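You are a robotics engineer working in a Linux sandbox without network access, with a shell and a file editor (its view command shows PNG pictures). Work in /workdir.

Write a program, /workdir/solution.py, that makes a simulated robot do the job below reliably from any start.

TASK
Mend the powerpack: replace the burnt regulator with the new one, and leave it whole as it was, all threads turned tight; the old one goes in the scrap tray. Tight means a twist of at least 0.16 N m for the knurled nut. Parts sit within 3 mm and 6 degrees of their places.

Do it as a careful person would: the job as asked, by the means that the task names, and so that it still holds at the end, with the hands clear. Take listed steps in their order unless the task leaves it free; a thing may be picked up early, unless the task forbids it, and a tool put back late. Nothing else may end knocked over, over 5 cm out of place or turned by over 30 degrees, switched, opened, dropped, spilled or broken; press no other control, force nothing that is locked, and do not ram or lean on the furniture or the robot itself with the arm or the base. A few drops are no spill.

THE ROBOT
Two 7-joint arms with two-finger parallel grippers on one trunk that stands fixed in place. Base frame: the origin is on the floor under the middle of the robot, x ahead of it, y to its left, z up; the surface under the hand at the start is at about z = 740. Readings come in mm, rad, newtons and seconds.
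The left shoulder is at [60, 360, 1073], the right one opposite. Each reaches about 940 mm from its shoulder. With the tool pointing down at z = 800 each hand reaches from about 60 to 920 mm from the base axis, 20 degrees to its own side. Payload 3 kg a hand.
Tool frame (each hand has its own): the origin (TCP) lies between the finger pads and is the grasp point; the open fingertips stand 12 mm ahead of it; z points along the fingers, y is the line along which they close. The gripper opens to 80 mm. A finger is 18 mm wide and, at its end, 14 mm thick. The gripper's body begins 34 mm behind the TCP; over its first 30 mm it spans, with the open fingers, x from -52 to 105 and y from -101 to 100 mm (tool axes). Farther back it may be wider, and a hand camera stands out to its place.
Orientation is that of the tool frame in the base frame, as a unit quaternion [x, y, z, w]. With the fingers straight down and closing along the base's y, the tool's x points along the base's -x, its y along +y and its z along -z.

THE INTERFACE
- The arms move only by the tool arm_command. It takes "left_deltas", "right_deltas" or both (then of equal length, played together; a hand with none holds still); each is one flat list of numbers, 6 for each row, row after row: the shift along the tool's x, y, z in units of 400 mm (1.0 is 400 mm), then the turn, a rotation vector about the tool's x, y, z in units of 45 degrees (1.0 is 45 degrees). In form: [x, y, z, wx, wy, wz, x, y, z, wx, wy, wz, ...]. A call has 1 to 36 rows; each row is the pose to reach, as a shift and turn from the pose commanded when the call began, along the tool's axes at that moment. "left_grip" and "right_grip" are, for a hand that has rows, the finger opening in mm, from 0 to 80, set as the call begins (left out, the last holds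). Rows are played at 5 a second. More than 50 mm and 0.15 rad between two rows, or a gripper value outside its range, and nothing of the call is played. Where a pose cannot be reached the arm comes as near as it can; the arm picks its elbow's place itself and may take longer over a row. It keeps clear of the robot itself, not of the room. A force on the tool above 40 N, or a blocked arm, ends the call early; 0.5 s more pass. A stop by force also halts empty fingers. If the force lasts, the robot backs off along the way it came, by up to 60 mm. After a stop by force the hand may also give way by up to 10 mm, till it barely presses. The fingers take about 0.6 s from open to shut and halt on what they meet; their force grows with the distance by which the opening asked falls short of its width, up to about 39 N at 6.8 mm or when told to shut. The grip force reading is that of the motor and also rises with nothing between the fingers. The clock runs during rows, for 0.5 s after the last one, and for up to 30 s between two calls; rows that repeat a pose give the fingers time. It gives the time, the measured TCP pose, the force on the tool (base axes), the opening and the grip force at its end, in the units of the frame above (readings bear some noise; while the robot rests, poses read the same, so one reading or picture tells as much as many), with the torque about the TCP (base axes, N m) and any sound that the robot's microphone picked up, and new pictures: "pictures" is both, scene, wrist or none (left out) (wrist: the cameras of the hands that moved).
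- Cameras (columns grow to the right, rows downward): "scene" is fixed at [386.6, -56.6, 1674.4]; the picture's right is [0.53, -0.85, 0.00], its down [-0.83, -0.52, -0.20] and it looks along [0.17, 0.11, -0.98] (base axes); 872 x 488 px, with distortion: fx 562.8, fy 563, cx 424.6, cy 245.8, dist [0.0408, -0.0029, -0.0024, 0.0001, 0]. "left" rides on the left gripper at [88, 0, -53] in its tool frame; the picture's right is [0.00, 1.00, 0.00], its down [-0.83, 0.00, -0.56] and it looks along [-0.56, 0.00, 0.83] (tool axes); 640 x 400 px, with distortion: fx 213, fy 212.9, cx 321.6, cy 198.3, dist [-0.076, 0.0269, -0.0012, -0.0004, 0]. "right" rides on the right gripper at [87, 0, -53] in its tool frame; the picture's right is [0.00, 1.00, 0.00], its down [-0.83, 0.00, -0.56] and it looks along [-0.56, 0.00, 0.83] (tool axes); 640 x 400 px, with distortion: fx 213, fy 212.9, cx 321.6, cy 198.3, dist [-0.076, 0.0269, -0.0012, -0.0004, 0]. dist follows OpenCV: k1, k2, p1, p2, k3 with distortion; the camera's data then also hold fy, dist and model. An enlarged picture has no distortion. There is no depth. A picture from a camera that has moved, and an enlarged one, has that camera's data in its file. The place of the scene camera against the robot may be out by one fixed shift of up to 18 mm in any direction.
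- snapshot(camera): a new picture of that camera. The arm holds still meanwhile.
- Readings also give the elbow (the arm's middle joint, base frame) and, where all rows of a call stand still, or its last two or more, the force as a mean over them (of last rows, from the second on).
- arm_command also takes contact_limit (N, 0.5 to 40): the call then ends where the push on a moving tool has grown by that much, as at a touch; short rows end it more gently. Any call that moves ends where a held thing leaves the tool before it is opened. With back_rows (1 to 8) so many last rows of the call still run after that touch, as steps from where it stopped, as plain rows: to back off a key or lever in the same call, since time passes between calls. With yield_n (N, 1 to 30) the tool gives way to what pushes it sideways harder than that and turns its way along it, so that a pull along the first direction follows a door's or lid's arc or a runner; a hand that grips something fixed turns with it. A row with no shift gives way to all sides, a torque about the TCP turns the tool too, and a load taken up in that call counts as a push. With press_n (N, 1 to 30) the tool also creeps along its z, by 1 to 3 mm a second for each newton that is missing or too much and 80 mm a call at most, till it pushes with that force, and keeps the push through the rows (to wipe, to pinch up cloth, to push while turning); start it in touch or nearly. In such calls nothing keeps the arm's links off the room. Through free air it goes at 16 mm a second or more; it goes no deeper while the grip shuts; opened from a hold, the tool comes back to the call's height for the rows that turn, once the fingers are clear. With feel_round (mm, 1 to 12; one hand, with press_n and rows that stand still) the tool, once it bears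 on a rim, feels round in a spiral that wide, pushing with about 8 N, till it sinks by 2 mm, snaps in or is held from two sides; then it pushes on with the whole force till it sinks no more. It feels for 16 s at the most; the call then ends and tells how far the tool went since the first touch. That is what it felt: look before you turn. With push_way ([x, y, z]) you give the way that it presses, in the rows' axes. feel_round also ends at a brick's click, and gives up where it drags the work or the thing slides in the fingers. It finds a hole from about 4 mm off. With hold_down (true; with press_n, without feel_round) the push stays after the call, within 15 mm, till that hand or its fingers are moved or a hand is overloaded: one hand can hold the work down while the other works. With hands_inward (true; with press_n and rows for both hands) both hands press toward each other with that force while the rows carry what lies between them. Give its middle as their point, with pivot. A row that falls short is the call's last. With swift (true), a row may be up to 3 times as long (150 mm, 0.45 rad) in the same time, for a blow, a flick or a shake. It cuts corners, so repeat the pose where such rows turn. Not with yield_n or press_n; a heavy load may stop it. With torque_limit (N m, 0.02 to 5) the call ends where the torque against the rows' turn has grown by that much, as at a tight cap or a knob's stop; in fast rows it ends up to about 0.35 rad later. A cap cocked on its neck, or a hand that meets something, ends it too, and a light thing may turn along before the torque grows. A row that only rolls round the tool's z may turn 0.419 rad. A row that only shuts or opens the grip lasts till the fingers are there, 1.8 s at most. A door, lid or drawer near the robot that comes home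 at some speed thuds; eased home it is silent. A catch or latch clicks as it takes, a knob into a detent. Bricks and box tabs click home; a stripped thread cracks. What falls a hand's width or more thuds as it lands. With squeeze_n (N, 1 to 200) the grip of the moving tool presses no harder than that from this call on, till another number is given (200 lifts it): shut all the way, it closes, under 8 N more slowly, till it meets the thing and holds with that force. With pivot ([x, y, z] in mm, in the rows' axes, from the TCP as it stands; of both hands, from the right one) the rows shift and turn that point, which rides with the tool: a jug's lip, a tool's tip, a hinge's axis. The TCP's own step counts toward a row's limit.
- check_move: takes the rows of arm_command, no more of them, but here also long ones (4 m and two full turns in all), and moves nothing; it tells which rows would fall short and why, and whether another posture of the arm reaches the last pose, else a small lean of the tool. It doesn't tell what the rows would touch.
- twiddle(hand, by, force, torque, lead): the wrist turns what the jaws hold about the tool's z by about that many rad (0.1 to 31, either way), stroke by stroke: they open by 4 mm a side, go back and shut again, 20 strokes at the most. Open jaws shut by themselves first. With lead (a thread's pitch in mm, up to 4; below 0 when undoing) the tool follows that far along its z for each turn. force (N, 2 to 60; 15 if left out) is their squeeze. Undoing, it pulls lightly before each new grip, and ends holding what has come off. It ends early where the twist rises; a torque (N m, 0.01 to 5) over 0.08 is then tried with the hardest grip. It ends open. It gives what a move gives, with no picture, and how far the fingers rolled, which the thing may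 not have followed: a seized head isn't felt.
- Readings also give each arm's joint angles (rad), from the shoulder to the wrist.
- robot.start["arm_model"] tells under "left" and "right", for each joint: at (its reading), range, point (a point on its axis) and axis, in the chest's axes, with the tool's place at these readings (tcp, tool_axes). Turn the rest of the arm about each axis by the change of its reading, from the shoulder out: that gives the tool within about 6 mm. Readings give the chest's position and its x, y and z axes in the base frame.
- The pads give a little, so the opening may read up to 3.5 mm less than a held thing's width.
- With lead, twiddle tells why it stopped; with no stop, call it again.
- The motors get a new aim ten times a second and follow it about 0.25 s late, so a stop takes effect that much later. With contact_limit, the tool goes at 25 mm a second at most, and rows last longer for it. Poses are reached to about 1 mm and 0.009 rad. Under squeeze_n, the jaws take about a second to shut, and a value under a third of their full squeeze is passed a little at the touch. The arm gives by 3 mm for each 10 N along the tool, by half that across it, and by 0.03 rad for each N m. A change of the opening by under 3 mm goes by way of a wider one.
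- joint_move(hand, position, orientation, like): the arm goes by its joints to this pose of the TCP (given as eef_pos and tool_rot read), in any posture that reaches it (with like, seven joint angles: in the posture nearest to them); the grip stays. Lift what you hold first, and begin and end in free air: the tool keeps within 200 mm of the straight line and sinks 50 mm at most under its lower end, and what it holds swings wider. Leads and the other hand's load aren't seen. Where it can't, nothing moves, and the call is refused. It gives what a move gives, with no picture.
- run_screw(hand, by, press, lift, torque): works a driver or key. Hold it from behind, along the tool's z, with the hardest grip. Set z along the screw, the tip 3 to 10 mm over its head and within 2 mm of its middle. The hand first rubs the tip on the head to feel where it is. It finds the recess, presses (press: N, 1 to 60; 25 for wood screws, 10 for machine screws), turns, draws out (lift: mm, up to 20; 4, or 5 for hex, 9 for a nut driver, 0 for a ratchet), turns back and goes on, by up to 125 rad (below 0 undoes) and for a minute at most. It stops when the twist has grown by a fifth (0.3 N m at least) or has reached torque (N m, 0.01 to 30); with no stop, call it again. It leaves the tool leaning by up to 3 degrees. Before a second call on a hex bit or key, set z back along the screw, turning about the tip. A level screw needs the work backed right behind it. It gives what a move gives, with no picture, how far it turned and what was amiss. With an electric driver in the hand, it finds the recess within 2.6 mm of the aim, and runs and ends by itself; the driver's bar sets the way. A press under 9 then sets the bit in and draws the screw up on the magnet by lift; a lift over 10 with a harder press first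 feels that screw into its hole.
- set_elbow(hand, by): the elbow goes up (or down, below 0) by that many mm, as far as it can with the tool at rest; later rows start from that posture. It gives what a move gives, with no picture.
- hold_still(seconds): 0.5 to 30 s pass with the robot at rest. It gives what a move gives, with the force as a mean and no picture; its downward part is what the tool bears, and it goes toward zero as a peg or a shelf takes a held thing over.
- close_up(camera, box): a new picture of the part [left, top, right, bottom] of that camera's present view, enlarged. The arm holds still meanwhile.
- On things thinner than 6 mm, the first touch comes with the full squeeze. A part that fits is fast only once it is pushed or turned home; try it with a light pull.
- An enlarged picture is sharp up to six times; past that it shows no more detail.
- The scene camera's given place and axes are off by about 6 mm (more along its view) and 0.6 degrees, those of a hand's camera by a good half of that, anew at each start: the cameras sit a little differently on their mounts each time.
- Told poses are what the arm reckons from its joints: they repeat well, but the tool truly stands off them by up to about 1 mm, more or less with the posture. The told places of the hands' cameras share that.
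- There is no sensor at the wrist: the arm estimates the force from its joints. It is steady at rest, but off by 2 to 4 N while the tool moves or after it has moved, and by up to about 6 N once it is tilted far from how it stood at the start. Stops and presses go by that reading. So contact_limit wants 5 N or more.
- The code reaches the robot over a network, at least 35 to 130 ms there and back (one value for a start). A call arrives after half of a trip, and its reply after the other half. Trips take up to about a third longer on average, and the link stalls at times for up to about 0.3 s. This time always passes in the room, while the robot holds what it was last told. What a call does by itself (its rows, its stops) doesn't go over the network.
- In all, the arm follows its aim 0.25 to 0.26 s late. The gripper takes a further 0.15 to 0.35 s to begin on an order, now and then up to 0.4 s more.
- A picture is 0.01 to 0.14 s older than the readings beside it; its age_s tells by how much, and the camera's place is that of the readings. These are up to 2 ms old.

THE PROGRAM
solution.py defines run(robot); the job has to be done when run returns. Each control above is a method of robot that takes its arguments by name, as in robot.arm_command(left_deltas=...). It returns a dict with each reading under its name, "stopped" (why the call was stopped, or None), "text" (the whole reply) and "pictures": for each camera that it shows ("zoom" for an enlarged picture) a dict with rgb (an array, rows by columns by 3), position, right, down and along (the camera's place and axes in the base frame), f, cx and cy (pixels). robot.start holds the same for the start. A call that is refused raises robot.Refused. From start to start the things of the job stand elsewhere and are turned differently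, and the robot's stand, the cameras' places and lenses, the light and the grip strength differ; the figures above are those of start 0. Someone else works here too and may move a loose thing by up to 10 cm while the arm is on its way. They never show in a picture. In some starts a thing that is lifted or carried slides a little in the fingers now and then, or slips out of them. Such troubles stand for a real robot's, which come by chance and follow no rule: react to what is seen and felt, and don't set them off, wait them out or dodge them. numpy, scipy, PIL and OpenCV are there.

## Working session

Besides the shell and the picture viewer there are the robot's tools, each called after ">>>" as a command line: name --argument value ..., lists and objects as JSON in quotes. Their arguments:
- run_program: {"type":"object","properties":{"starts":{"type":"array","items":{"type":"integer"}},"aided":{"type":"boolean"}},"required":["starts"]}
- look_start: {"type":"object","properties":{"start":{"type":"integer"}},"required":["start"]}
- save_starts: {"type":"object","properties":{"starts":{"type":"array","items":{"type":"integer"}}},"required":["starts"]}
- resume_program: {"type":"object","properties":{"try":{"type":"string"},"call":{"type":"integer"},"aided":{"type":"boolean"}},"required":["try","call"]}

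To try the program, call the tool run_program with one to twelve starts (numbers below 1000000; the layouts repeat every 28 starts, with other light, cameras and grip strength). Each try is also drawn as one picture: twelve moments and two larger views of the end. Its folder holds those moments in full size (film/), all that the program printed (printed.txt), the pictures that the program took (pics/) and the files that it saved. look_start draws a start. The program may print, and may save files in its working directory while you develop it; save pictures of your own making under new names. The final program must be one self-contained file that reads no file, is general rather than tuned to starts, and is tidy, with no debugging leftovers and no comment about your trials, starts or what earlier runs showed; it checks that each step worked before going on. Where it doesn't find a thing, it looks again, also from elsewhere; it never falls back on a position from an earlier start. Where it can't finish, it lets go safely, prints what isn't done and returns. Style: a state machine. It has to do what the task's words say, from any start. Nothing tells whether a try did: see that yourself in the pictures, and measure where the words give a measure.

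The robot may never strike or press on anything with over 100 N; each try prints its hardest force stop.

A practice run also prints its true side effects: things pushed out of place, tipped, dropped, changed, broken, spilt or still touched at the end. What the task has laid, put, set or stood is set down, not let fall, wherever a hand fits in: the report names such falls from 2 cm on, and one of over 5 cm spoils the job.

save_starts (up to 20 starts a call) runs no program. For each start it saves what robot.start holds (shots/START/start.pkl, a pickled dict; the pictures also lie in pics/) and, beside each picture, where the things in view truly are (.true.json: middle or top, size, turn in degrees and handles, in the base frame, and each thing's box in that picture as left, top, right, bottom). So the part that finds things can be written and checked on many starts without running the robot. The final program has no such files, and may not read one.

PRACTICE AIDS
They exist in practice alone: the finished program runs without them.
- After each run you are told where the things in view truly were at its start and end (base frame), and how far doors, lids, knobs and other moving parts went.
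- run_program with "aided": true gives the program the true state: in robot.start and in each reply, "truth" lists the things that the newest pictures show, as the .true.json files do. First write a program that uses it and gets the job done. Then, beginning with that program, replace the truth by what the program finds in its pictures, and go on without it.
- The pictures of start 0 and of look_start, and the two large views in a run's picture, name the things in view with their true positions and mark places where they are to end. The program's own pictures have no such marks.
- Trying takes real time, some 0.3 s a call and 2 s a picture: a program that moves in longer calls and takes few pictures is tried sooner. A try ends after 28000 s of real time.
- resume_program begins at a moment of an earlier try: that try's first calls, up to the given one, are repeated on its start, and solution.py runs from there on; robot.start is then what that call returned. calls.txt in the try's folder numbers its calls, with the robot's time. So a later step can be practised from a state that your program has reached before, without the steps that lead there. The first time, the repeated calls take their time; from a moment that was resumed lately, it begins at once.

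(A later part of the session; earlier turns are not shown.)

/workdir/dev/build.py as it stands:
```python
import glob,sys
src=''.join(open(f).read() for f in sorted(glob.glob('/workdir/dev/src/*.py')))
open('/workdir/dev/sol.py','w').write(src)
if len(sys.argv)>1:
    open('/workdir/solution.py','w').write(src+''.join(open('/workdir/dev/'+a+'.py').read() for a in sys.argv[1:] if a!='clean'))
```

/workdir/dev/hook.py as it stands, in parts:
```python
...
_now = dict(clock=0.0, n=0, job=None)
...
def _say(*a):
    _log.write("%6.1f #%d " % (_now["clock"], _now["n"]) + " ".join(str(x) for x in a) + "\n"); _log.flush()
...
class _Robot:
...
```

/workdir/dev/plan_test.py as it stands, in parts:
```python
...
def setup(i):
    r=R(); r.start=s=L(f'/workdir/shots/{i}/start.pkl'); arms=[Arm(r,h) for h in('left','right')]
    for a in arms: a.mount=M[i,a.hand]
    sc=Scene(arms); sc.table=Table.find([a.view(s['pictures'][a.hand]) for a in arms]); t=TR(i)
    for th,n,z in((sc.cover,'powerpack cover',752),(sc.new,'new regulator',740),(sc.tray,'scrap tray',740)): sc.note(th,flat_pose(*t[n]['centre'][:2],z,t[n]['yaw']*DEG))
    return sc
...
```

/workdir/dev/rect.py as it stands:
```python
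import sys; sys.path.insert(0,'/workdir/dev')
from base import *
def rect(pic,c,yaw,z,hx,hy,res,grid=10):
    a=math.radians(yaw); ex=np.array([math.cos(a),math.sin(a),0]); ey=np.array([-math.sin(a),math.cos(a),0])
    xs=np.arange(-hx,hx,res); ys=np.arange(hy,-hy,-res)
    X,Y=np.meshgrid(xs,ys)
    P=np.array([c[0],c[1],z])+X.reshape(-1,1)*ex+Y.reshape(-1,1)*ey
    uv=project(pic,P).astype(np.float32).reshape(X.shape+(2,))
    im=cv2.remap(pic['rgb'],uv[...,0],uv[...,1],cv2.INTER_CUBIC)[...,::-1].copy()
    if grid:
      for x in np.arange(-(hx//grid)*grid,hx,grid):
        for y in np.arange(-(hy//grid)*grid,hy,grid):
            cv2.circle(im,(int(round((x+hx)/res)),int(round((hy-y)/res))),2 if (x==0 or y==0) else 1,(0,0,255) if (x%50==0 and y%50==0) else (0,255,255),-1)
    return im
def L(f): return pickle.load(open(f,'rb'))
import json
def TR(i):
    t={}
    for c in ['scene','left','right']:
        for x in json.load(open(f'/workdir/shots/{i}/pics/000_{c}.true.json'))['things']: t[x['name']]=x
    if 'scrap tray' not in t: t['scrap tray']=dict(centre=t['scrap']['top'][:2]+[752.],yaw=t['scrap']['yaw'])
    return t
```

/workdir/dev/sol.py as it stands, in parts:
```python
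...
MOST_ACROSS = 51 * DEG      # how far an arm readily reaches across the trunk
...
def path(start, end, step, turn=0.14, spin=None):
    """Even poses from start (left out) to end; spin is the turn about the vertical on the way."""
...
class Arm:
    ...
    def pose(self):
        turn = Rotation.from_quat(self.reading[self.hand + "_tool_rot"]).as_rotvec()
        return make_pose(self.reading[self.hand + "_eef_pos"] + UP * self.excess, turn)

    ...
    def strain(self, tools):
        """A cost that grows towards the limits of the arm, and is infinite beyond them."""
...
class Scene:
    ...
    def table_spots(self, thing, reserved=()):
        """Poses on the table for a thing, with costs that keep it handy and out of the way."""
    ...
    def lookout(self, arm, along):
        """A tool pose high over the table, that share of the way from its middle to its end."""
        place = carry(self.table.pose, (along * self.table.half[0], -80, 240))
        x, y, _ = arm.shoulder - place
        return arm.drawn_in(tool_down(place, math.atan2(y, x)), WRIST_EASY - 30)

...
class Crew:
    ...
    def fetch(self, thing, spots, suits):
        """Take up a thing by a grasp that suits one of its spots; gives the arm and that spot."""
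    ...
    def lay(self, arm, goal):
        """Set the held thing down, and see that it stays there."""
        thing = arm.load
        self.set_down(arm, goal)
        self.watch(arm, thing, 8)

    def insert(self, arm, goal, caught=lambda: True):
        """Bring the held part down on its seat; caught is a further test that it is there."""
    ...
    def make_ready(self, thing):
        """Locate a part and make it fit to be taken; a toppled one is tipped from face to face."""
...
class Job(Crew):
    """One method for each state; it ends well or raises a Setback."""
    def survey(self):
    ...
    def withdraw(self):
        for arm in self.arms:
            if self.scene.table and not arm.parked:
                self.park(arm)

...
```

```bash
cd /workdir; awk '/LIFT_COVER/{f=1} f' runs/053_start9/log.txt | cut -c1-230 | head -52; echo ....; grep -n "DEAD" runs/053_start1/log.txt; awk '/LIFT_SINK/{f=1} /SCRAP_OLD/{f=0} /FIT_SINK/{f=1} /FIT_COVER/{f=0} f' runs/053_start1/log.txt | cut -c1-200
```

```text
 153.6 #105 ===== LIFT_COVER turns 6.00 real 252
 153.6 #105 plan cover right turn 0 lean 0 skew 0 cost 7  [368 -511 740]
 156.0 #106   r 5 {'right_grip': 49.0} [495.6 -408.1 875.6] yaw 152 F [-0.1 1.4 0.3] Tz -0.10 gap 49.2 0.0 J[-0.4 0.1 0.3 2.6 -0.0 0.5 0.4] E[157 -377 1384]   
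 157.3 #107   r 3 {} [446.9 -429.3 889.1] yaw 139 F [1.2 1.2 0.7] Tz 0.01 gap 49.2 0.1 J[-0.5 -0.1 0.3 2.7 0.1 0.5 0.5] E[112 -359 1395]   
 157.3 #108 glance cover share 1.00/144  m86 step [0.6 -0.1 -0.2] -0.1 ERR [0.1 0.1 -0.2] yaw -0.3 tilt 0.0/0  
 159.0 #109   r 4 {} [447.9 -428.9 841.8] yaw 139 F [-0.3 -0.2 1.1] Tz -0.10 gap 49.2 0.1 J[-0.5 0.1 0.3 2.7 -0.1 0.3 0.6] E[158 -384 1384]   
 159.0 #110 glance cover share 1.00/132  m79 step [-0.5 0.0 0.0] -0.0 ERR [-0.4 0.1 0.0] yaw -0.3 tilt 0.0/0  
 161.1 #111   r 6 {'contact_limit': 8} [448.1 -429.0 819.1] yaw 139 F [-0.3 0.6 1.6] Tz 0.15 gap 49.2 0.1 J[-0.5 0.1 0.2 2.7 -0.1 0.3 0.6] E[180 -396 1374]   
 162.9 #112   r 1 {'squeeze_n': 200, 'right_grip': 0.0} [448.1 -429.0 819.1] yaw 139 F [0.0 0.3 0.5] Tz 0.13 gap 39.6 32.0 J[-0.5 0.1 0.2 2.7 -0.1 0.3 0.6] E[180 -396 1374]   
 164.1 #113   r 3 {'contact_limit': 12} [447.8 -429.1 833.7] yaw 139 F [-0.6 0.1 -1.5] Tz 0.12 gap 39.6 32.0 J[-0.5 0.1 0.3 2.7 -0.1 0.3 0.6] E[166 -388 1381]   
 166.5 #114   r 4 {} [448.0 -428.6 901.7] yaw 139 F [-0.1 1.4 0.1] Tz 0.07 gap 0.0 25.2 J[-0.4 -0.1 0.3 2.7 0.1 0.5 0.5] E[101 -354 1397]  STOP stopped in row 4 (right hand): the held thing left the tool; the commanded pose is now
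 166.5 #114 !!!!! SETBACK the right arm stopped lifting the cover: stopped in row 4 (right hand): the held thing left the tool; the commanded pose is now the measured one
 167.7 #115   r 1 {'right_grip': 9.0} [448.0 -428.6 901.7] yaw 139 F [-0.2 1.6 0.2] Tz 0.03 gap 10.0 0.1 J[-0.4 -0.1 0.3 2.7 0.1 0.5 0.5] E[101 -354 1397]   
 167.7 #115 ===== LIFT_COVER turns 6.00 real 271
 167.7 #117 glance cover share 1.00/119  m71 step [9.3 -9.7 8.0] 4.0 ERR [2.3 -3.1 8.0] yaw 0.0 tilt 5.9/6  
 167.7 #117 spot cover 1.00/71[480 -458 760] ERR [2.3 -3.1 8.0] yaw 0.0 tilt 5.9/6
 176.8 #118   r 5 {'right_grip': 80.0} [478.1 -455.7 887.7] yaw 160 F [-1.4 0.5 0.0] Tz -0.05 gap 79.9 0.1 J[-0.5 -0.0 0.2 2.6 0.0 0.5 0.1] E[140 -378 1389]   
 176.8 #119 glance cover share 1.00/152  m91 step [0.1 0.4 0.2] 0.0 ERR [2.4 -2.7 8.2] yaw 0.0 tilt 5.8/6  
 176.8 #119 plan cover right turn 0 lean 0 skew 0 cost 8  [368 -511 740]
 179.4 #120   r 5 {'right_grip': 49.0} [439.6 -422.3 891.5] yaw 139 F [0.2 -0.9 0.6] Tz 0.14 gap 48.8 0.1 J[-0.4 -0.2 0.3 2.8 -0.0 0.4 0.6] E[96 -350 1397]   
 180.2 #121   r 1 {} [439.7 -422.2 891.5] yaw 139 F [-1.4 0.5 1.1] Tz -0.10 gap 48.8 0.1 J[-0.4 -0.2 0.3 2.8 -0.0 0.4 0.6] E[97 -350 1397]   
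 180.2 #122 glance cover share 1.00/144  m86 step [-0.1 -0.3 0.0] -0.0 ERR [2.2 -3.0 8.2] yaw 0.0 tilt 5.8/6  
 181.9 #123   r 4 {} [438.7 -421.4 843.6] yaw 139 F [-0.5 0.0 2.3] Tz 0.10 gap 48.8 0.2 J[-0.5 0.0 0.3 2.8 -0.3 0.2 0.8] E[148 -380 1387]   
 181.9 #124 glance cover share 1.00/132  m78 step [0.1 0.1 0.2] 0.0 ERR [2.3 -2.9 8.4] yaw 0.0 tilt 5.8/6  
 184.0 #125   r 6 {'contact_limit': 8} [439.9 -422.7 822.3] yaw 139 F [-1.0 1.0 1.9] Tz 0.05 gap 48.8 0.0 J[-0.5 0.1 0.2 2.8 -0.5 0.1 0.9] E[172 -397 1377]   
 185.7 #126   r 1 {'squeeze_n': 200, 'right_grip': 0.0} [439.9 -422.6 822.4] yaw 139 F [-1.1 0.7 1.2] Tz 0.05 gap 39.6 32.6 J[-0.5 0.1 0.2 2.8 -0.5 0.1 0.9] E[172 -397 1377]   
 186.9 #127   r 3 {'contact_limit': 12} [439.5 -422.6 836.8] yaw 139 F [-0.2 0.4 -1.9] Tz -0.15 gap 39.6 32.3 J[-0.5 0.1 0.3 2.8 -0.3 0.2 0.8] E[156 -386 1384]   
 189.0 #128   r 4 {} [439.8 -422.8 905.0] yaw 139 F [-0.6 1.5 -1.1] Tz -0.03 gap 0.0 25.3 J[-0.4 -0.2 0.3 2.8 0.0 0.4 0.6] E[83 -343 1398]  STOP stopped in row 4 (right hand): the held thing left the tool; the commanded pose is no
 189.0 #128 !!!!! SETBACK the right arm stopped lifting the cover: stopped in row 4 (right hand): the held thing left the tool; the commanded pose is now the measured one
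 190.2 #129   r 1 {'right_grip': 9.0} [439.8 -422.8 905.0] yaw 139 F [-0.3 1.4 -1.0] Tz -0.08 gap 10.0 0.0 J[-0.4 -0.2 0.3 2.8 0.0 0.4 0.6] E[83 -343 1398]   
 190.2 #131 glance new regulator share 1.00/63  m38 step [-0.2 3.4 0.1] -1.4 ERR [-0.2 -0.1 0.1] yaw 0.1 tilt 0.0/0  
 190.2 #131 spot new regulator 1.00/38[402 -331 740] ERR [-0.2 -0.1 0.1] yaw 0.1 tilt 0.0/0
 190.2 #133 glance knurled nut share 0.78/46  m18 step [-2.1 -0.1 0.0] 0.0 ERR [-0.2 -0.5 0.0] yaw 0.0 tilt 0.0/0  
 190.2 #133 spot knurled nut 0.78/18[592 -367 740] ERR [-0.2 -0.5 0.0] yaw 0.0 tilt 0.0/0
 190.2 #135 glance scrap tray share 1.00/32  m19 step [10.1 1.4 0.3] 0.2 ERR [0.1 0.2 0.3] yaw 0.2 tilt 0.3/0  
 190.2 #135 spot scrap tray 1.00/19[745 -420 740] ERR [0.1 0.2 0.3] yaw 0.2 tilt 0.3/0
 190.2 #135 ===== LIFT_COVER turns 6.00 real 316
 190.2 #137 glance cover share 1.00/127  m76 step [13.3 -14.3 -2.6] 3.0 ERR [2.3 -2.7 8.4] yaw 0.0 tilt 5.8/6  
 190.2 #137 spot cover 1.00/76[481 -460 760] ERR [2.3 -2.7 8.4] yaw 0.0 tilt 5.8/6
 205.9 #138   r 6 {'right_grip': 80.0} [478.5 -457.6 887.7] yaw 160 F [-1.6 1.6 1.6] Tz 0.11 gap 79.9 0.0 J[-0.5 -0.0 0.2 2.6 0.0 0.5 0.1] E[140 -378 1389]   
 205.9 #139 glance cover share 1.00/152  m91 step [-0.2 0.2 0.1] 0.0 ERR [2.0 -2.5 8.5] yaw 0.0 tilt 5.8/6  
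 205.9 #139 plan cover right turn 0 lean 0 skew 0 cost 8  [368 -511 740]
 208.5 #140   r 5 {'right_grip': 49.0} [441.5 -423.6 891.8] yaw 138 F [1.4 1.3 0.3] Tz -0.14 gap 48.8 0.0 J[-0.4 -0.1 0.3 2.8 -0.0 0.4 0.6] E[98 -351 1397]   
 209.3 #141   r 1 {} [441.6 -423.3 892.3] yaw 138 F [1.2 1.2 -0.1] Tz -0.06 gap 48.8 0.1 J[-0.4 -0.2 0.3 2.8 -0.0 0.4 0.6] E[98 -351 1397]   
 209.3 #142 glance cover share 1.00/144  m86 step [0.2 -0.4 0.0] -0.0 ERR [2.2 -2.9 8.5] yaw 0.0 tilt 5.8/6  
 211.0 #143   r 4 {} [439.5 -422.3 844.6] yaw 138 F [-0.6 1.4 1.8] Tz 0.00 gap 48.8 0.0 J[-0.5 0.0 0.3 2.8 -0.3 0.2 0.8] E[148 -380 1387]   
 211.0 #144 glance cover share 1.00/132  m78 step [-0.1 0.1 -0.0] 0.0 ERR [2.1 -2.8 8.5] yaw 0.0 tilt 5.8/6  
 213.1 #145   r 6 {'contact_limit': 8} [441.1 -423.8 822.1] yaw 138 F [-0.6 0.3 1.9] Tz 0.00 gap 48.8 0.1 J[-0.5 0.1 0.2 2.8 -0.5 0.2 0.9] E[173 -397 1377]   
 214.8 #146   r 1 {'squeeze_n': 200, 'right_grip': 0.0} [441.1 -423.9 822.2] yaw 138 F [-1.1 0.5 1.6] Tz -0.08 gap 39.6 31.5 J[-0.5 0.1 0.2 2.8 -0.5 0.2 0.9] E[173 -397 1377]   
 216.1 #147   r 3 {'contact_limit': 12} [441.0 -424.4 836.8] yaw 138 F [-0.4 0.1 -2.2] Tz -0.16 gap 39.6 31.7 J[-0.5 0.1 0.3 2.8 -0.3 0.2 0.8] E[157 -386 1384]   
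 217.6 #148   r 4 {} [440.9 -423.6 905.2] yaw 138 F [-1.0 -0.2 -2.5] Tz 0.06 gap 39.6 31.2 J[-0.4 -0.2 0.3 2.8 0.0 0.4 0.6] E[84 -345 1398]   
 217.6 #149 load cover share 0.97/118 step [0.2 -0.1 -0.1] [-0.2 -0.1 0.1] ERR [2.3 -2.1 8.6] yaw -0.0 tilt 5.5/6
....
162: 210.8 #150 DEAD spots 0
 210.8 #150 ===== LIFT_SINK turns 6.00 real 356
 210.8 #150 DEAD spots 0
 210.8 #150 plan heat sink left turn 0 lean 0 skew 0 cost 6  [580 214 740]
 214.0 #151   l 11 {'left_grip': 47.0} [594.0 -41.8 869.4] yaw -177 F [0.6 -0.4 0.3] Tz -0.08 gap 47.5 0.1 J[0.6 0.6 0.0 1.7 -0.0 0.8 0.7] E[259 212 1286]   
 214.0 #152 glance powerpack base share 0.89/122  m60 step [-0.9 0.1 -0.6] 0.0 ERR [0.5 -0.1 -0.6] yaw -0.0 tilt 0.1/0  
 214.0 #153 glance heat sink share 0.96/124  m68 step [0.1 -0.2 0.1] 0.1 ERR [-0.1 0.4 0.1] yaw 0.1 tilt 0.1/0  REL [-0.08 0.18 0.14 -0.03 0.12 0.10]
 215.8 #154   l 4 {} [592.9 -41.1 820.6] yaw -177 F [-0.5 -0.5 0.4] Tz 0.03 gap 47.5 0.0 J[0.6 0.7 0.0 1.7 -0.0 0.7 0.7] E[273 201 1264]   
 215.8 #155 glance heat sink share 0.95/124  m68 step [0.1 0.2 -0.5] -0.1 ERR [-0.0 0.6 -0.4] yaw 0.0 tilt 0.2/0  REL [-0.17 -0.03 -0.40 -0.06 0.17 0.05]
 217.9 #156   l 6 {'contact_limit': 8} [592.6 -41.1 797.5] yaw -177 F [-0.4 0.4 1.5] Tz 0.05 gap 47.5 0.0 J[0.6 0.7 0.0 1.7 -0.0 0.7 0.7] E[279 196 1251]   
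 219.5 #157   l 1 {'squeeze_n': 25, 'left_grip': 0.0} [592.7 -41.2 797.5] yaw -177 F [-0.7 0.5 1.0] Tz -0.02 gap 37.7 22.2 J[0.6 0.7 0.0 1.7 -0.0 0.7 0.7] E[279 196 1251]   
 220.7 #158   l 3 {'contact_limit': 12} [592.3 -40.9 809.5] yaw -177 F [-0.3 0.3 -1.8] Tz -0.07 gap 37.7 22.0 J[0.6 0.7 0.0 1.7 -0.0 0.7 0.7] E[276 199 1258]   
 221.9 #159   l 3 {} [592.5 -41.0 855.3] yaw -177 F [0.5 0.3 -1.0] Tz -0.08 gap 37.7 21.9 J[0.6 0.6 0.0 1.7 -0.0 0.8 0.7] E[262 209 1280]   
 221.9 #160 load heat sink share 0.93/107 step [-0.5 0.0 0.4] [0.2 0.4 -0.1] ERR [0.9 0.0 -0.2] yaw 0.1 tilt 0.3/0
 225.1 #161   l 11 {} [580.2 214.6 855.9] yaw -132 F [0.7 -1.7 -1.2] Tz -0.02 gap 37.7 22.1 J[0.5 0.3 -0.2 2.3 0.1 0.6 1.0] E[228 292 1345]   
 225.1 #162 load heat sink share 0.94/107 step [-0.0 -0.0 0.0] [-0.1 0.1 -0.0] ERR [0.4 -0.2 0.4] yaw -0.3 tilt 0.3/1
 229.8 #163   l 19 {'contact_limit': 8} [580.6 213.8 766.5] yaw -132 F [0.2 0.3 1.6] Tz 0.02 gap 37.7 21.5 J[0.4 0.6 -0.1 2.2 0.2 0.4 1.0] E[279 272 1299]   
 229.8 #164 load heat sink share 0.98/106 step [0.0 0.0 -0.0] [0.1 -0.0 -0.0] ERR [0.8 0.0 -0.0] yaw 0.7 tilt 0.4/1
 232.2 #165   l 8 {'contact_limit': 6} [579.8 213.6 760.4] yaw -132 F [-0.1 0.0 1.2] Tz -0.06 gap 37.7 21.9 J[0.4 0.6 -0.1 2.2 0.2 0.4 1.0] E[282 270 1296]  STOP stopped in row 7 (left hand): the forc
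 232.2 #165 lower heat sink height -0.1 off [0.0 0.5 -0.1 0.1 0.1 -0.1]
 233.4 #166   l 1 {'left_grip': 47.0} [579.8 213.6 760.3] yaw -132 F [-0.1 -0.1 0.9] Tz -0.05 gap 46.6 0.0 J[0.4 0.6 -0.1 2.2 0.2 0.4 1.0] E[282 270 1296]   
 234.9 #167   l 3 {'contact_limit': 10} [579.5 213.8 782.7] yaw -132 F [0.7 -0.9 0.0] Tz -0.06 gap 46.6 0.1 J[0.4 0.5 -0.1 2.2 0.2 0.4 1.0] E[269 274 1309]   
 236.1 #168   l 3 {} [578.8 213.8 846.1] yaw -132 F [1.6 -1.4 -0.8] Tz -0.11 gap 46.6 0.0 J[0.5 0.4 -0.2 2.3 0.1 0.5 1.0] E[232 289 1341]   
 236.1 #169 glance heat sink share 1.00/124  m74 step [0.1 -0.2 0.0] 0.0 ERR [-0.1 -0.0 0.0] yaw -0.0 tilt 0.2/0  
 292.5 #213 ===== FIT_SINK turns 6.00 real 494
 292.5 #213 plan heat sink left turn 0 lean 0 skew 0 cost 1  [593 -41 777]
 294.4 #214   l 3 {'left_grip': 47.0} [592.7 -41.7 868.0] yaw -177 F [0.6 -0.9 -0.2] Tz -0.06 gap 47.5 0.0 J[0.6 0.6 0.0 1.7 -0.0 0.8 0.7] E[261 214 1285]   
 294.4 #215 glance powerpack base share 0.84/122  m54 step [0.1 -0.0 0.1] -0.0 ERR [0.7 0.0 0.1] yaw -0.0 tilt 0.1/0  
 297.5 #216   l 11 {'left_grip': 47.0} [579.9 214.8 848.5] yaw -132 F [-0.2 -1.1 -0.5] Tz 0.00 gap 47.5 0.0 J[0.5 0.3 -0.2 2.3 0.1 0.5 1.0] E[232 292 1342]   
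 297.5 #217 glance heat sink share 1.00/124  m74 step [0.0 -0.0 -0.2] 0.0 ERR [-0.1 -0.1 -0.1] yaw -0.0 tilt 0.2/0  
 299.4 #218   l 5 {} [579.3 213.3 782.7] yaw -132 F [0.0 -0.3 0.6] Tz -0.02 gap 47.5 0.2 J[0.4 0.5 -0.1 2.2 0.2 0.4 1.0] E[270 277 1309]   
 299.4 #219 glance heat sink share 1.00/124  m74 step [0.4 0.1 -0.0] -0.0 ERR [0.3 -0.0 -0.2] yaw -0.0 tilt 0.2/0  
 301.4 #220   l 6 {'contact_limit': 8} [580.3 213.9 760.5] yaw -132 F [0.5 -0.2 1.5] Tz 0.12 gap 47.5 0.1 J[0.4 0.6 -0.1 2.2 0.2 0.4 1.0] E[282 273 1296]   
 303.4 #221   l 1 {'squeeze_n': 25, 'left_grip': 0.0} [580.2 213.8 760.4] yaw -132 F [0.7 0.2 1.5] Tz 0.12 gap 37.7 22.1 J[0.4 0.6 -0.1 2.2 0.2 0.4 1.0] E[282 273 1296]   
 304.4 #222   l 2 {'contact_limit': 12} [579.8 213.8 766.4] yaw -132 F [0.8 0.0 -0.3] Tz -0.07 gap 37.7 22.1 J[0.4 0.6 -0.1 2.2 0.2 0.4 1.0] E[279 274 1300]   
 306.0 #223   l 5 {} [580.1 213.5 855.3] yaw -132 F [0.4 -0.5 -2.0] Tz -0.10 gap 37.7 22.0 J[0.5 0.3 -0.2 2.3 0.1 0.6 1.0] E[228 293 1345]   
 306.0 #224 load heat sink share 0.95/106 step [-0.0 -0.0 0.6] [-0.0 -0.1 0.1] ERR [0.2 -0.4 -0.5] yaw 0.2 tilt 0.2/0
 309.1 #225   l 11 {} [592.6 -41.0 868.0] yaw -177 F [0.4 0.6 -0.5] Tz -0.10 gap 37.7 21.8 J[0.6 0.6 0.0 1.7 -0.0 0.8 0.7] E[261 216 1286]   
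 309.1 #226 load heat sink share 0.85/106 step [0.0 0.0 -0.0] [0.1 0.0 -0.1] ERR [0.7 -0.0 -0.8] yaw 0.0 tilt 0.3/0
 309.1 #227 glance powerpack base share 1.00/44  m26 step [-0.4 -0.1 -0.1] 0.0 ERR [0.3 -0.1 -0.1] yaw -0.0 tilt 0.0/0 load 
 312.8 #228   l 13 {'contact_limit': 8} [593.2 -41.5 809.8] yaw -177 F [0.7 0.3 0.8] Tz -0.01 gap 37.7 21.7 J[0.6 0.7 0.0 1.7 -0.0 0.7 0.7] E[279 203 1257]   
 312.8 #229 load heat sink share 0.94/106 step [-0.0 -0.0 0.0] [0.0 0.0 0.1] ERR [0.2 -0.5 -0.0] yaw -0.0 tilt 0.2/0
 316.2 #230   l 12 {'contact_limit': 9} [593.3 -41.8 797.7] yaw -177 F [1.3 0.7 5.5] Tz -0.02 gap 37.7 22.2 J[0.6 0.7 0.0 1.7 -0.0 0.7 0.7] E[282 201 1251]   
 316.2 #230 lower heat sink height -0.1 off [-0.3 0.5 -0.1 -0.1 0.3 0.0]
 316.2 #231 load heat sink share 0.91/106 step [-0.0 0.0 -0.0] [-0.0 0.0 -0.0] ERR [0.5 -0.8 -0.1] yaw -0.0 tilt 0.4/0
 318.1 #232   l 1 {'left_grip': 47.0} [593.2 -41.7 797.8] yaw -177 F [1.4 0.3 0.9] Tz -0.04 gap 46.6 0.1 J[0.6 0.7 0.0 1.7 -0.0 0.7 0.7] E[282 200 1251]   
 319.6 #233   l 3 {'contact_limit': 10} [592.6 -41.3 816.1] yaw -177 F [1.7 0.5 -1.1] Tz -0.13 gap 46.6 0.0 J[0.6 0.7 0.0 1.7 -0.0 0.7 0.7] E[277 205 1262]   
 320.6 #234   l 2 {} [593.0 -41.0 864.2] yaw -177 F [0.8 0.9 -2.0] Tz -0.07 gap 46.6 0.0 J[0.6 0.6 0.0 1.7 -0.0 0.8 0.7] E[262 215 1285]   
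 320.6 #235 glance heat sink share 0.88/124  m59 step [0.3 -0.3 0.0] -0.1 ERR [0.3 0.4 0.0] yaw -0.1 tilt 0.3/0  REL [-0.24 0.27 0.03 -0.14 0.28 -0.09]
```

```bash
cd /workdir && ls runs | wc -l; grep -h "left the tool\|slipped" runs/*/printed.txt | sed 's/.*arm stopped //; s/: stopped in row.*//; s/.*: the .* has slipped.*/has slipped/; s/ the .*//' | sort | uniq -c; sed -n 1,40p dev/plan_test.py
```

```text
225
      7 has slipped
     32 lifting
     11 lowering
     14 on its way
import sys; sys.path.insert(0,'/workdir/dev')
from rect import L,TR
from sol import *
import time
M=L('/workdir/dev/mounts.pkl')
class R: pass
def setup(i):
    r=R(); r.start=s=L(f'/workdir/shots/{i}/start.pkl'); arms=[Arm(r,h) for h in('left','right')]
    for a in arms: a.mount=M[i,a.hand]
    sc=Scene(arms); sc.table=Table.find([a.view(s['pictures'][a.hand]) for a in arms]); t=TR(i)
    for th,n,z in((sc.cover,'powerpack cover',752),(sc.new,'new regulator',740),(sc.tray,'scrap tray',740)): sc.note(th,flat_pose(*t[n]['centre'][:2],z,t[n]['yaw']*DEG))
    return sc
def use(sc,arm):
    for a in sc.arms: a.parked=a is not arm
def desc(sc,p,th):
    h=p.grasp.hold; a=p.grasp.arm; w=lambda T:sc.table.to_wall(a.hull(T@h,p.grasp.opening)).min()
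    return '%s%s%d%s%s%s:%.0f%s%s'%('~' if p.relay else '',a.hand[0],round(yaw_of(h)/DEG),'s%d'%round(p.grasp.skew/DEG) if p.grasp.skew else '','p%d'%round(p.grasp.lean/DEG) if p.grasp.lean else '','t%d'%round(tilt_of(p.goal)/DEG) if tilt_of(p.goal)>.01 else '',p.cost,
      '[w%.0f]'%min(w(th.pose),w(p.goal)) if min(w(th.pose),w(p.goal))<15 else '', '[b%.0f]'%min(a.bend(T@h)/DEG for T in(th.pose,p.goal)) if min(a.bend(T@h)/DEG for T in(th.pose,p.goal))<6 else '[r%.0f]'%max(a.posture(T@h)[0] for T in(th.pose,p.goal)) if max(a.posture(T@h)[0] for T in(th.pose,p.goal))>690 else '')
def draw(sc,i,extra):
    img=np.full((300,320,3),255,np.uint8); c=sc.table.pose[:2,3]
    f=lambda p:(np.c_[160-(np.array(p)[...,1].ravel()-c[1])/2.4,150-(np.array(p)[...,0].ravel()-c[0])/2.4]*16).astype(np.int32)
    box=lambda T,l,w:carry(T,np.array([[1,1,0],[1,-1,0],[-1,-1,0],[-1,1,0]])*[l/2,w/2,0])
    cv2.polylines(img,[f(box(sc.table.pose,*sc.table.half*2))],True,(0,160,0),1,cv2.LINE_AA,4)
    for th,T,col in extra:
        cv2.polylines(img,[f(box(T,*th.size[:2]))],True,col,1,cv2.LINE_AA,4); cv2.line(img,tuple(f(T[:3,3])[0]),tuple(f(carry(T,(th.size[0]/2,0,0)))[0]),col,1,cv2.LINE_AA,4)
    cv2.putText(img,str(i),(4,20),0,0.7,(0,0,0),2); return img
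def rehearse(sc,i):
    o=str(i); t0=time.time(); ex=[(sc.tray,sc.tray.pose,(0,0,255)),(sc.new,sc.new.pose,(255,0,0))]
    home=sc.base.pose; sh=sc.roomier_place(home)
    if sh is not None:
        ex.append((sc.base,home,(200,200,200))); h0=sc.handiness()
        g=sh@make_pose(sc.nut.seat); gr=sc.pack_grasp(sh); p=Plan(gr,g,gr.cost)
        o+=' shift %.0f %.0f(%s)'%(apart(sh,home),wrap(yaw_of(sh)-yaw_of(home))/DEG,desc(sc,p,sc.nut) if p.grasp else 'NONE'); sc.note(sc.cover,sh@make_pose(sc.cover.seat)); o+=' %.0f>%.0f'%(h0,sc.handiness())
    else: o+=' h%.0f'%sc.handiness()
    ex.append((sc.base,sc.base.pose,(0,0,0)))
    st=sc.strokes(); a=st.arm; use(sc,a); o+=' nut %s %.0f'%(a.hand[0],(st.last-st.first)/DEG); na=a
    sq=lambda g:is_upright(g)
    for th,spots,suits,seat,col in((sc.nut,sc.nut_spots,lambda g:g.arm is na and is_upright(g),False,(0,0,0)),(sc.cover,sc.table_spots,sq,False,(0,120,180)),(sc.sink,sc.table_spots,sq,False,(130,130,130)),(sc.old,sc.tray_spots,lambda g:True,False,(0,40,100)),
        (sc.new,sc.seat_spots,sq,True,(255,0,0)),(sc.sink,sc.seat_spots,sq,True,0),(sc.cover,sc.seat_spots,sq,True,0),(sc.nut,sc.seat_spots,lambda g:g.arm is na and is_upright(g),True,0)):
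        o+=' | '+th.name.split()[0][:4]
```

```bash
cd /workdir && cat > /tmp/dz.py <<'E'
import sys; sys.path.insert(0,'/workdir/dev')
from plan_test import *
for i in range(28):
    sc=setup(i); P,c=sc.table_spots(sc.new)
    ang=lambda a,p: np.arctan2(-a.side*(p[...,1]-a.shoulder[1]),p[...,0]-a.shoulder[0])
    dz=(ang(sc.arms[0],P[:,:3,3])>MOST_ACROSS)&(ang(sc.arms[1],P[:,:3,3])>MOST_ACROSS)
    lk=[(a.hand,al,np.round(t[:3,3])) for a in sc.arms for al in (0,.55,-.55) for t in [sc.lookout(a,al)] if ang(a,t[:3,3])>MOST_ACROSS and a.strain(t)<np.inf]
    if dz.any() or lk: print(i,dz.sum(),np.unique(np.round(P[dz,:2,3]),axis=0)[:6].tolist(),lk)
E
python3 /tmp/dz.py
```

```text
1 4 [[344.0, 2.0]] []
7 4 [[346.0, 3.0]] []
8 4 [[347.0, -5.0]] []
20 4 [[342.0, -5.0]] []
25 4 [[341.0, -0.0]] []
```

```bash
cd /workdir && cat > dev/dead2.py <<'E'


def run(robot):
    global _log
    _log = open("log.txt", "w"); _now["t0"] = _time.time()
    job = Job(_Robot(robot)); scene = job.scene
    job.survey()
    def dead(thing):
        P, c = scene.table_spots(thing)
        ang = lambda a, p: np.arctan2(-a.side * (p[..., 1] - a.shoulder[1]), p[..., 0] - a.shoulder[0])
        dz = (ang(job.arms[0], P[:, :3, 3]) > MOST_ACROSS) & (ang(job.arms[1], P[:, :3, 3]) > MOST_ACROSS)
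        return P[dz], c[dz]
    try:
        job.lay(*job.fetch(scene.new, dead, lambda g: True)); print("LAID", scene.new.pose[:3, 3].round())
        job.withdraw(); scene.new.lost = scene.new.fallen = True; job.make_ready(scene.new)
        job.lay(*job.fetch(scene.new, scene.table_spots, is_upright)); print("BACK", scene.new.pose[:3, 3].round())
        job.withdraw()
    except Setback as e: print("END", e)
    _say("END")
E
python3 dev/build.py hook dead2
```

```text
(no output)
```

>>> run_program --starts '[7,8,25]' --aided true

```text
start 7: the program ran to its end; ended at 5 s after 12 calls; force stops 0; side effects: none; picture: runs/054_start7/film.png
truly, at the start (base frame, mm): powerpack base middle [571.0, 15.0, 776.0], turned -122.0 degrees; new regulator middle [654.0, -96.0, 748.0], turned 14.0 degrees; powerpack cover middle [571.0, 15.0, 785.0], turned -122.0 degrees; knurled nut middle [578.0, 27.0, 812.0], turned -122.0 degrees; scrap top [753.0, 230.0, 744.0], turned -135.0 degrees; scrap tray middle [753.0, 230.0, 752.0], turned -135.0 degrees
truly, at the end (base frame, mm): powerpack base middle [571.0, 15.0, 776.0], turned -122.0 degrees; new regulator middle [654.0, -96.0, 748.0], turned 14.0 degrees; powerpack cover middle [571.0, 15.0, 785.0], turned -122.0 degrees; knurled nut middle [578.0, 27.0, 812.0], turned -122.0 degrees; scrap top [753.0, 230.0, 744.0], turned -135.0 degrees; scrap tray middle [753.0, 230.0, 752.0], turned -135.0 degrees
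END no hand can move the new regulator from where it lies

start 8: the program ran to its end; ended at 90 s after 61 calls; force stops 0; side effects: none; picture: runs/054_start8/film.png
truly, at the start (base frame, mm): powerpack base middle [624.0, -116.0, 776.0], turned -130.0 degrees; new regulator middle [440.0, -28.0, 748.0], turned 142.0 degrees; powerpack cover middle [624.0, -116.0, 785.0], turned -130.0 degrees; knurled nut middle [633.0, -105.0, 812.0], turned -130.0 degrees; scrap top [564.0, 56.0, 744.0], turned -44.0 degrees; scrap tray middle [564.0, 56.0, 752.0], turned -44.0 degrees
truly, at the end (base frame, mm): powerpack base middle [624.0, -116.0, 776.0], turned -130.0 degrees; new regulator middle [403.0, -17.0, 748.0], turned 52.0 degrees; powerpack cover middle [624.0, -116.0, 785.0], turned -130.0 degrees; knurled nut middle [633.0, -105.0, 812.0], turned -130.0 degrees; scrap top [564.0, 56.0, 744.0], turned -44.0 degrees
LAID [345.  -5. 740.]
BACK [403. -16. 740.]

start 25: the program ran to its end; ended at 25 s after 22 calls; force stops 0; side effects: none; picture: runs/054_start25/film.png
truly, at the start (base frame, mm): powerpack base middle [663.0, 24.0, 776.0], turned -102.0 degrees; new regulator middle [449.0, -106.0, 748.0], turned -93.0 degrees; powerpack cover middle [663.0, 24.0, 785.0], turned -102.0 degrees; knurled nut middle [666.0, 37.0, 812.0], turned -102.0 degrees; scrap top [753.0, 230.0, 744.0], turned -135.0 degrees; scrap tray middle [753.0, 230.0, 752.0], turned -135.0 degrees
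truly, at the end (base frame, mm): powerpack base middle [663.0, 24.0, 776.0], turned -102.0 degrees; new regulator middle [351.0, -9.0, 748.0], turned -134.0 degrees; powerpack cover middle [663.0, 24.0, 785.0], turned -102.0 degrees; knurled nut middle [666.0, 37.0, 812.0], turned -102.0 degrees; scrap top [753.0, 230.0, 744.0], turned -135.0 degrees
END the right arm stopped on its way: stopped in row 3 (right hand): the held thing left the tool; the commanded pose is now the measured one
```

```bash
cd /workdir && python3 dev/build.py clean && cp solution.py dev/cand_055.py && rm -rf dev/src_055 && cp -r dev/src dev/src_055 && awk 'length>118' solution.py; python3 -m pyflakes solution.py 2>&1 | head; diff dev/cand_049.py solution.py; python3 - <<'E'
import random
random.seed()
print([28*random.randrange(2000,35000)+l for l in (7,8,9,10,11,18,4,25,1,14,20,23)])
E
```

```text
python3.13: No module named pyflakes
731a732,747
> def loose_fit(view, edges, start):
>     return view.fit(edges, view.fit(edges, start, TUMBLED, (3.5, 3, 2.5, 2, 1.5)).pose, TUMBLED)
> 
> 
> def likely_fits(view, edges, place, higher, turns, count):
>     """Fits from the most promising of these turns, each tried round a place that may lie that much higher."""
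>     sight = (view.pose[:3, 3] - place) / (view.pose[2, 3] - place[2])
>     places = place + sight * higher + box_points(spaced(10, 2.5), spaced(10, 2.5), [0])
>     starts = []
>     for turn in turns:
>         poses = poses_at(places, [make_pose(turn=turn.as_rotvec())])
>         scores = view.contrast(edges, poses, 1.7)
>         starts.append((scores.max(), poses[np.argmax(scores)]))
>     return [loose_fit(view, edges, start) for _, start in sorted(starts, key=lambda start: -start[0])[:count]]
> 
> 
739,745c755
<     edges, middle = thing.solid.moved(make_pose(-thing.middle)), carry(guess, thing.middle)
<     sight = (view.pose[:3, 3] - middle) / (view.pose[2, 3] - middle[2])
< 
<     def fit_from(start):
<         return view.fit(edges, view.fit(edges, start, TUMBLED, (3.5, 3, 2.5, 2, 1.5)).pose, TUMBLED)
< 
<     fits = []
---
>     edges, fits = thing.solid.moved(make_pose(-thing.middle)), []
750,756c760
<         places = middle + sight * taller / 2 + box_points(spaced(10, 2.5), spaced(10, 2.5), [0])
<         starts = []
<         for turn in turns:
<             poses = poses_at(places, [make_pose(turn=turn.as_rotvec())])
<             scores = view.contrast(edges, poses, 1.7)
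<             starts.append((scores.max(), poses[np.argmax(scores)]))
<         fits += [fit_from(start) for _, start in sorted(starts, key=lambda start: -start[0])[:5]]
---
>         fits += likely_fits(view, edges, carry(guess, thing.middle), taller / 2, turns, 5)
758c762
<     own, other = fit_from(guess @ make_pose(thing.middle)), max(fits, key=lambda fit: fit.merit)
---
>     own, other = loose_fit(view, edges, guess @ make_pose(thing.middle)), max(fits, key=lambda fit: fit.merit)
762a767,781
> def match_leaning(view, thing, guess):
>     """The best fit of a broad part that has fallen near the guess and leans on something."""
>     top = UP * thing.size[2]
>     edges = thing.edges.moved(make_pose(-top))
>     for heights in ((0, 12, 24), (-12, 0, 12)):
>         turns = [Rotation.from_euler("xyz", (x, y, yaw_of(guess) / DEG + yaw), degrees=True)
>                  for x, y, yaw in product(range(-36, 37, 12), range(-24, 25, 8), range(-20, 21, 5))]
>         fits = [fit for higher in heights for fit in likely_fits(view, edges, carry(guess, top), higher, turns, 5)]
>         fit = match(view, thing, max(fits, key=lambda fit: fit.merit).pose @ make_pose(-top), 8)
>         if fit.convincing or fit.merit < 0:
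>             break
>         guess = fit.pose
>     return fit
> 
> 
771c790
< MOST_ACROSS = 51 * DEG      # how far an arm reaches across the trunk
---
> MOST_ACROSS = 51 * DEG      # how far an arm readily reaches across the trunk
896,897c915,917
<         across = np.arctan2(-self.side * y, x)
<         return np.where((reach < WRIST_LIMIT) & (spare > 0.25) & (across < MOST_ACROSS), cost, np.inf)
---
>         own_side = self.side * tools[..., 1, 3] > -25
>         cost += np.where(np.arctan2(-self.side * y, x) < MOST_ACROSS, 0, np.where(own_side, 40, np.inf))
>         return np.where((reach < WRIST_LIMIT) & (spare > 0.25), cost, np.inf)
1024a1045
> HANDY = 770.0           # how far from a shoulder a thing is easily taken
1189a1211,1212
>         far = np.min([np.linalg.norm(poses[:, :2, 3] - arm.shoulder[:2], axis=1) for arm in self.arms], 0)
>         costs += (np.maximum(far - HANDY, 0) / 12) ** 2
1406c1429,1430
< ELBOW_ROOM = 200.0          # what the elbow is to keep off the wall
---
> HAND_ROOM = 30.0            # what a hand on its way is to keep off the wall
> ELBOW_ROOM = 200.0          # and what its elbow is
1448,1450c1472,1473
<         keep, poses = min(table.to_wall(np.vstack([arm.bulk(start), arm.bulk(goal)])).min(), 25), [arm.aim]
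<         reach = max(arm.posture(start)[0], arm.posture(goal)[0], WRIST_EASY)
<         for pose in path(start, goal, 30, spin=arm.spin_between(start, goal)):
---
>         reach, poses = max(arm.posture(start)[0], arm.posture(goal)[0], WRIST_EASY), [arm.aim]
>         for pose in [start] + path(start, goal, 30, spin=arm.spin_between(start, goal)):
1452,1453c1475,1476
<             poses += path(poses[-1], table.off_wall(pose, arm.bulk(pose), keep), 45, 0.145)
<         del poses[0]
---
>             poses += path(poses[-1], table.off_wall(pose, arm.bulk(pose), HAND_ROOM), 45, 0.145)
>         poses = poses[1:] + path(poses[-1], self.above(arm, goal), 10)
1492a1516,1517
>         if fit and not fit.convincing and thing is self.scene.cover and thing.fallen:
>             fit = max(fit, match_leaning(arm.view(picture), thing, pose), key=lambda fit: fit.merit)
1593c1618
<         self.must(arm, arm.move(shifted(tool, UP * NEAR), 15), "coming down")
---
>         self.must(arm, arm.move(shifted(tool, thing.pose[:3, 2] * NEAR), 15), "coming down")
1596c1621
<         over = shifted(tool, UP * NEAR)
---
>         over = shifted(tool, thing.pose[:3, 2] * NEAR)
1761c1786
<             if tilt_of(thing.pose) < TOPPLED:
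---
>             if tilt_of(thing.pose) < TOPPLED or not thing.solid:
1765,1766d1789
<             if not thing.solid:
<                 break
[80815, 431180, 964973, 96218, 681615, 942106, 569720, 123757, 864669, 961170, 98020, 550167]
```

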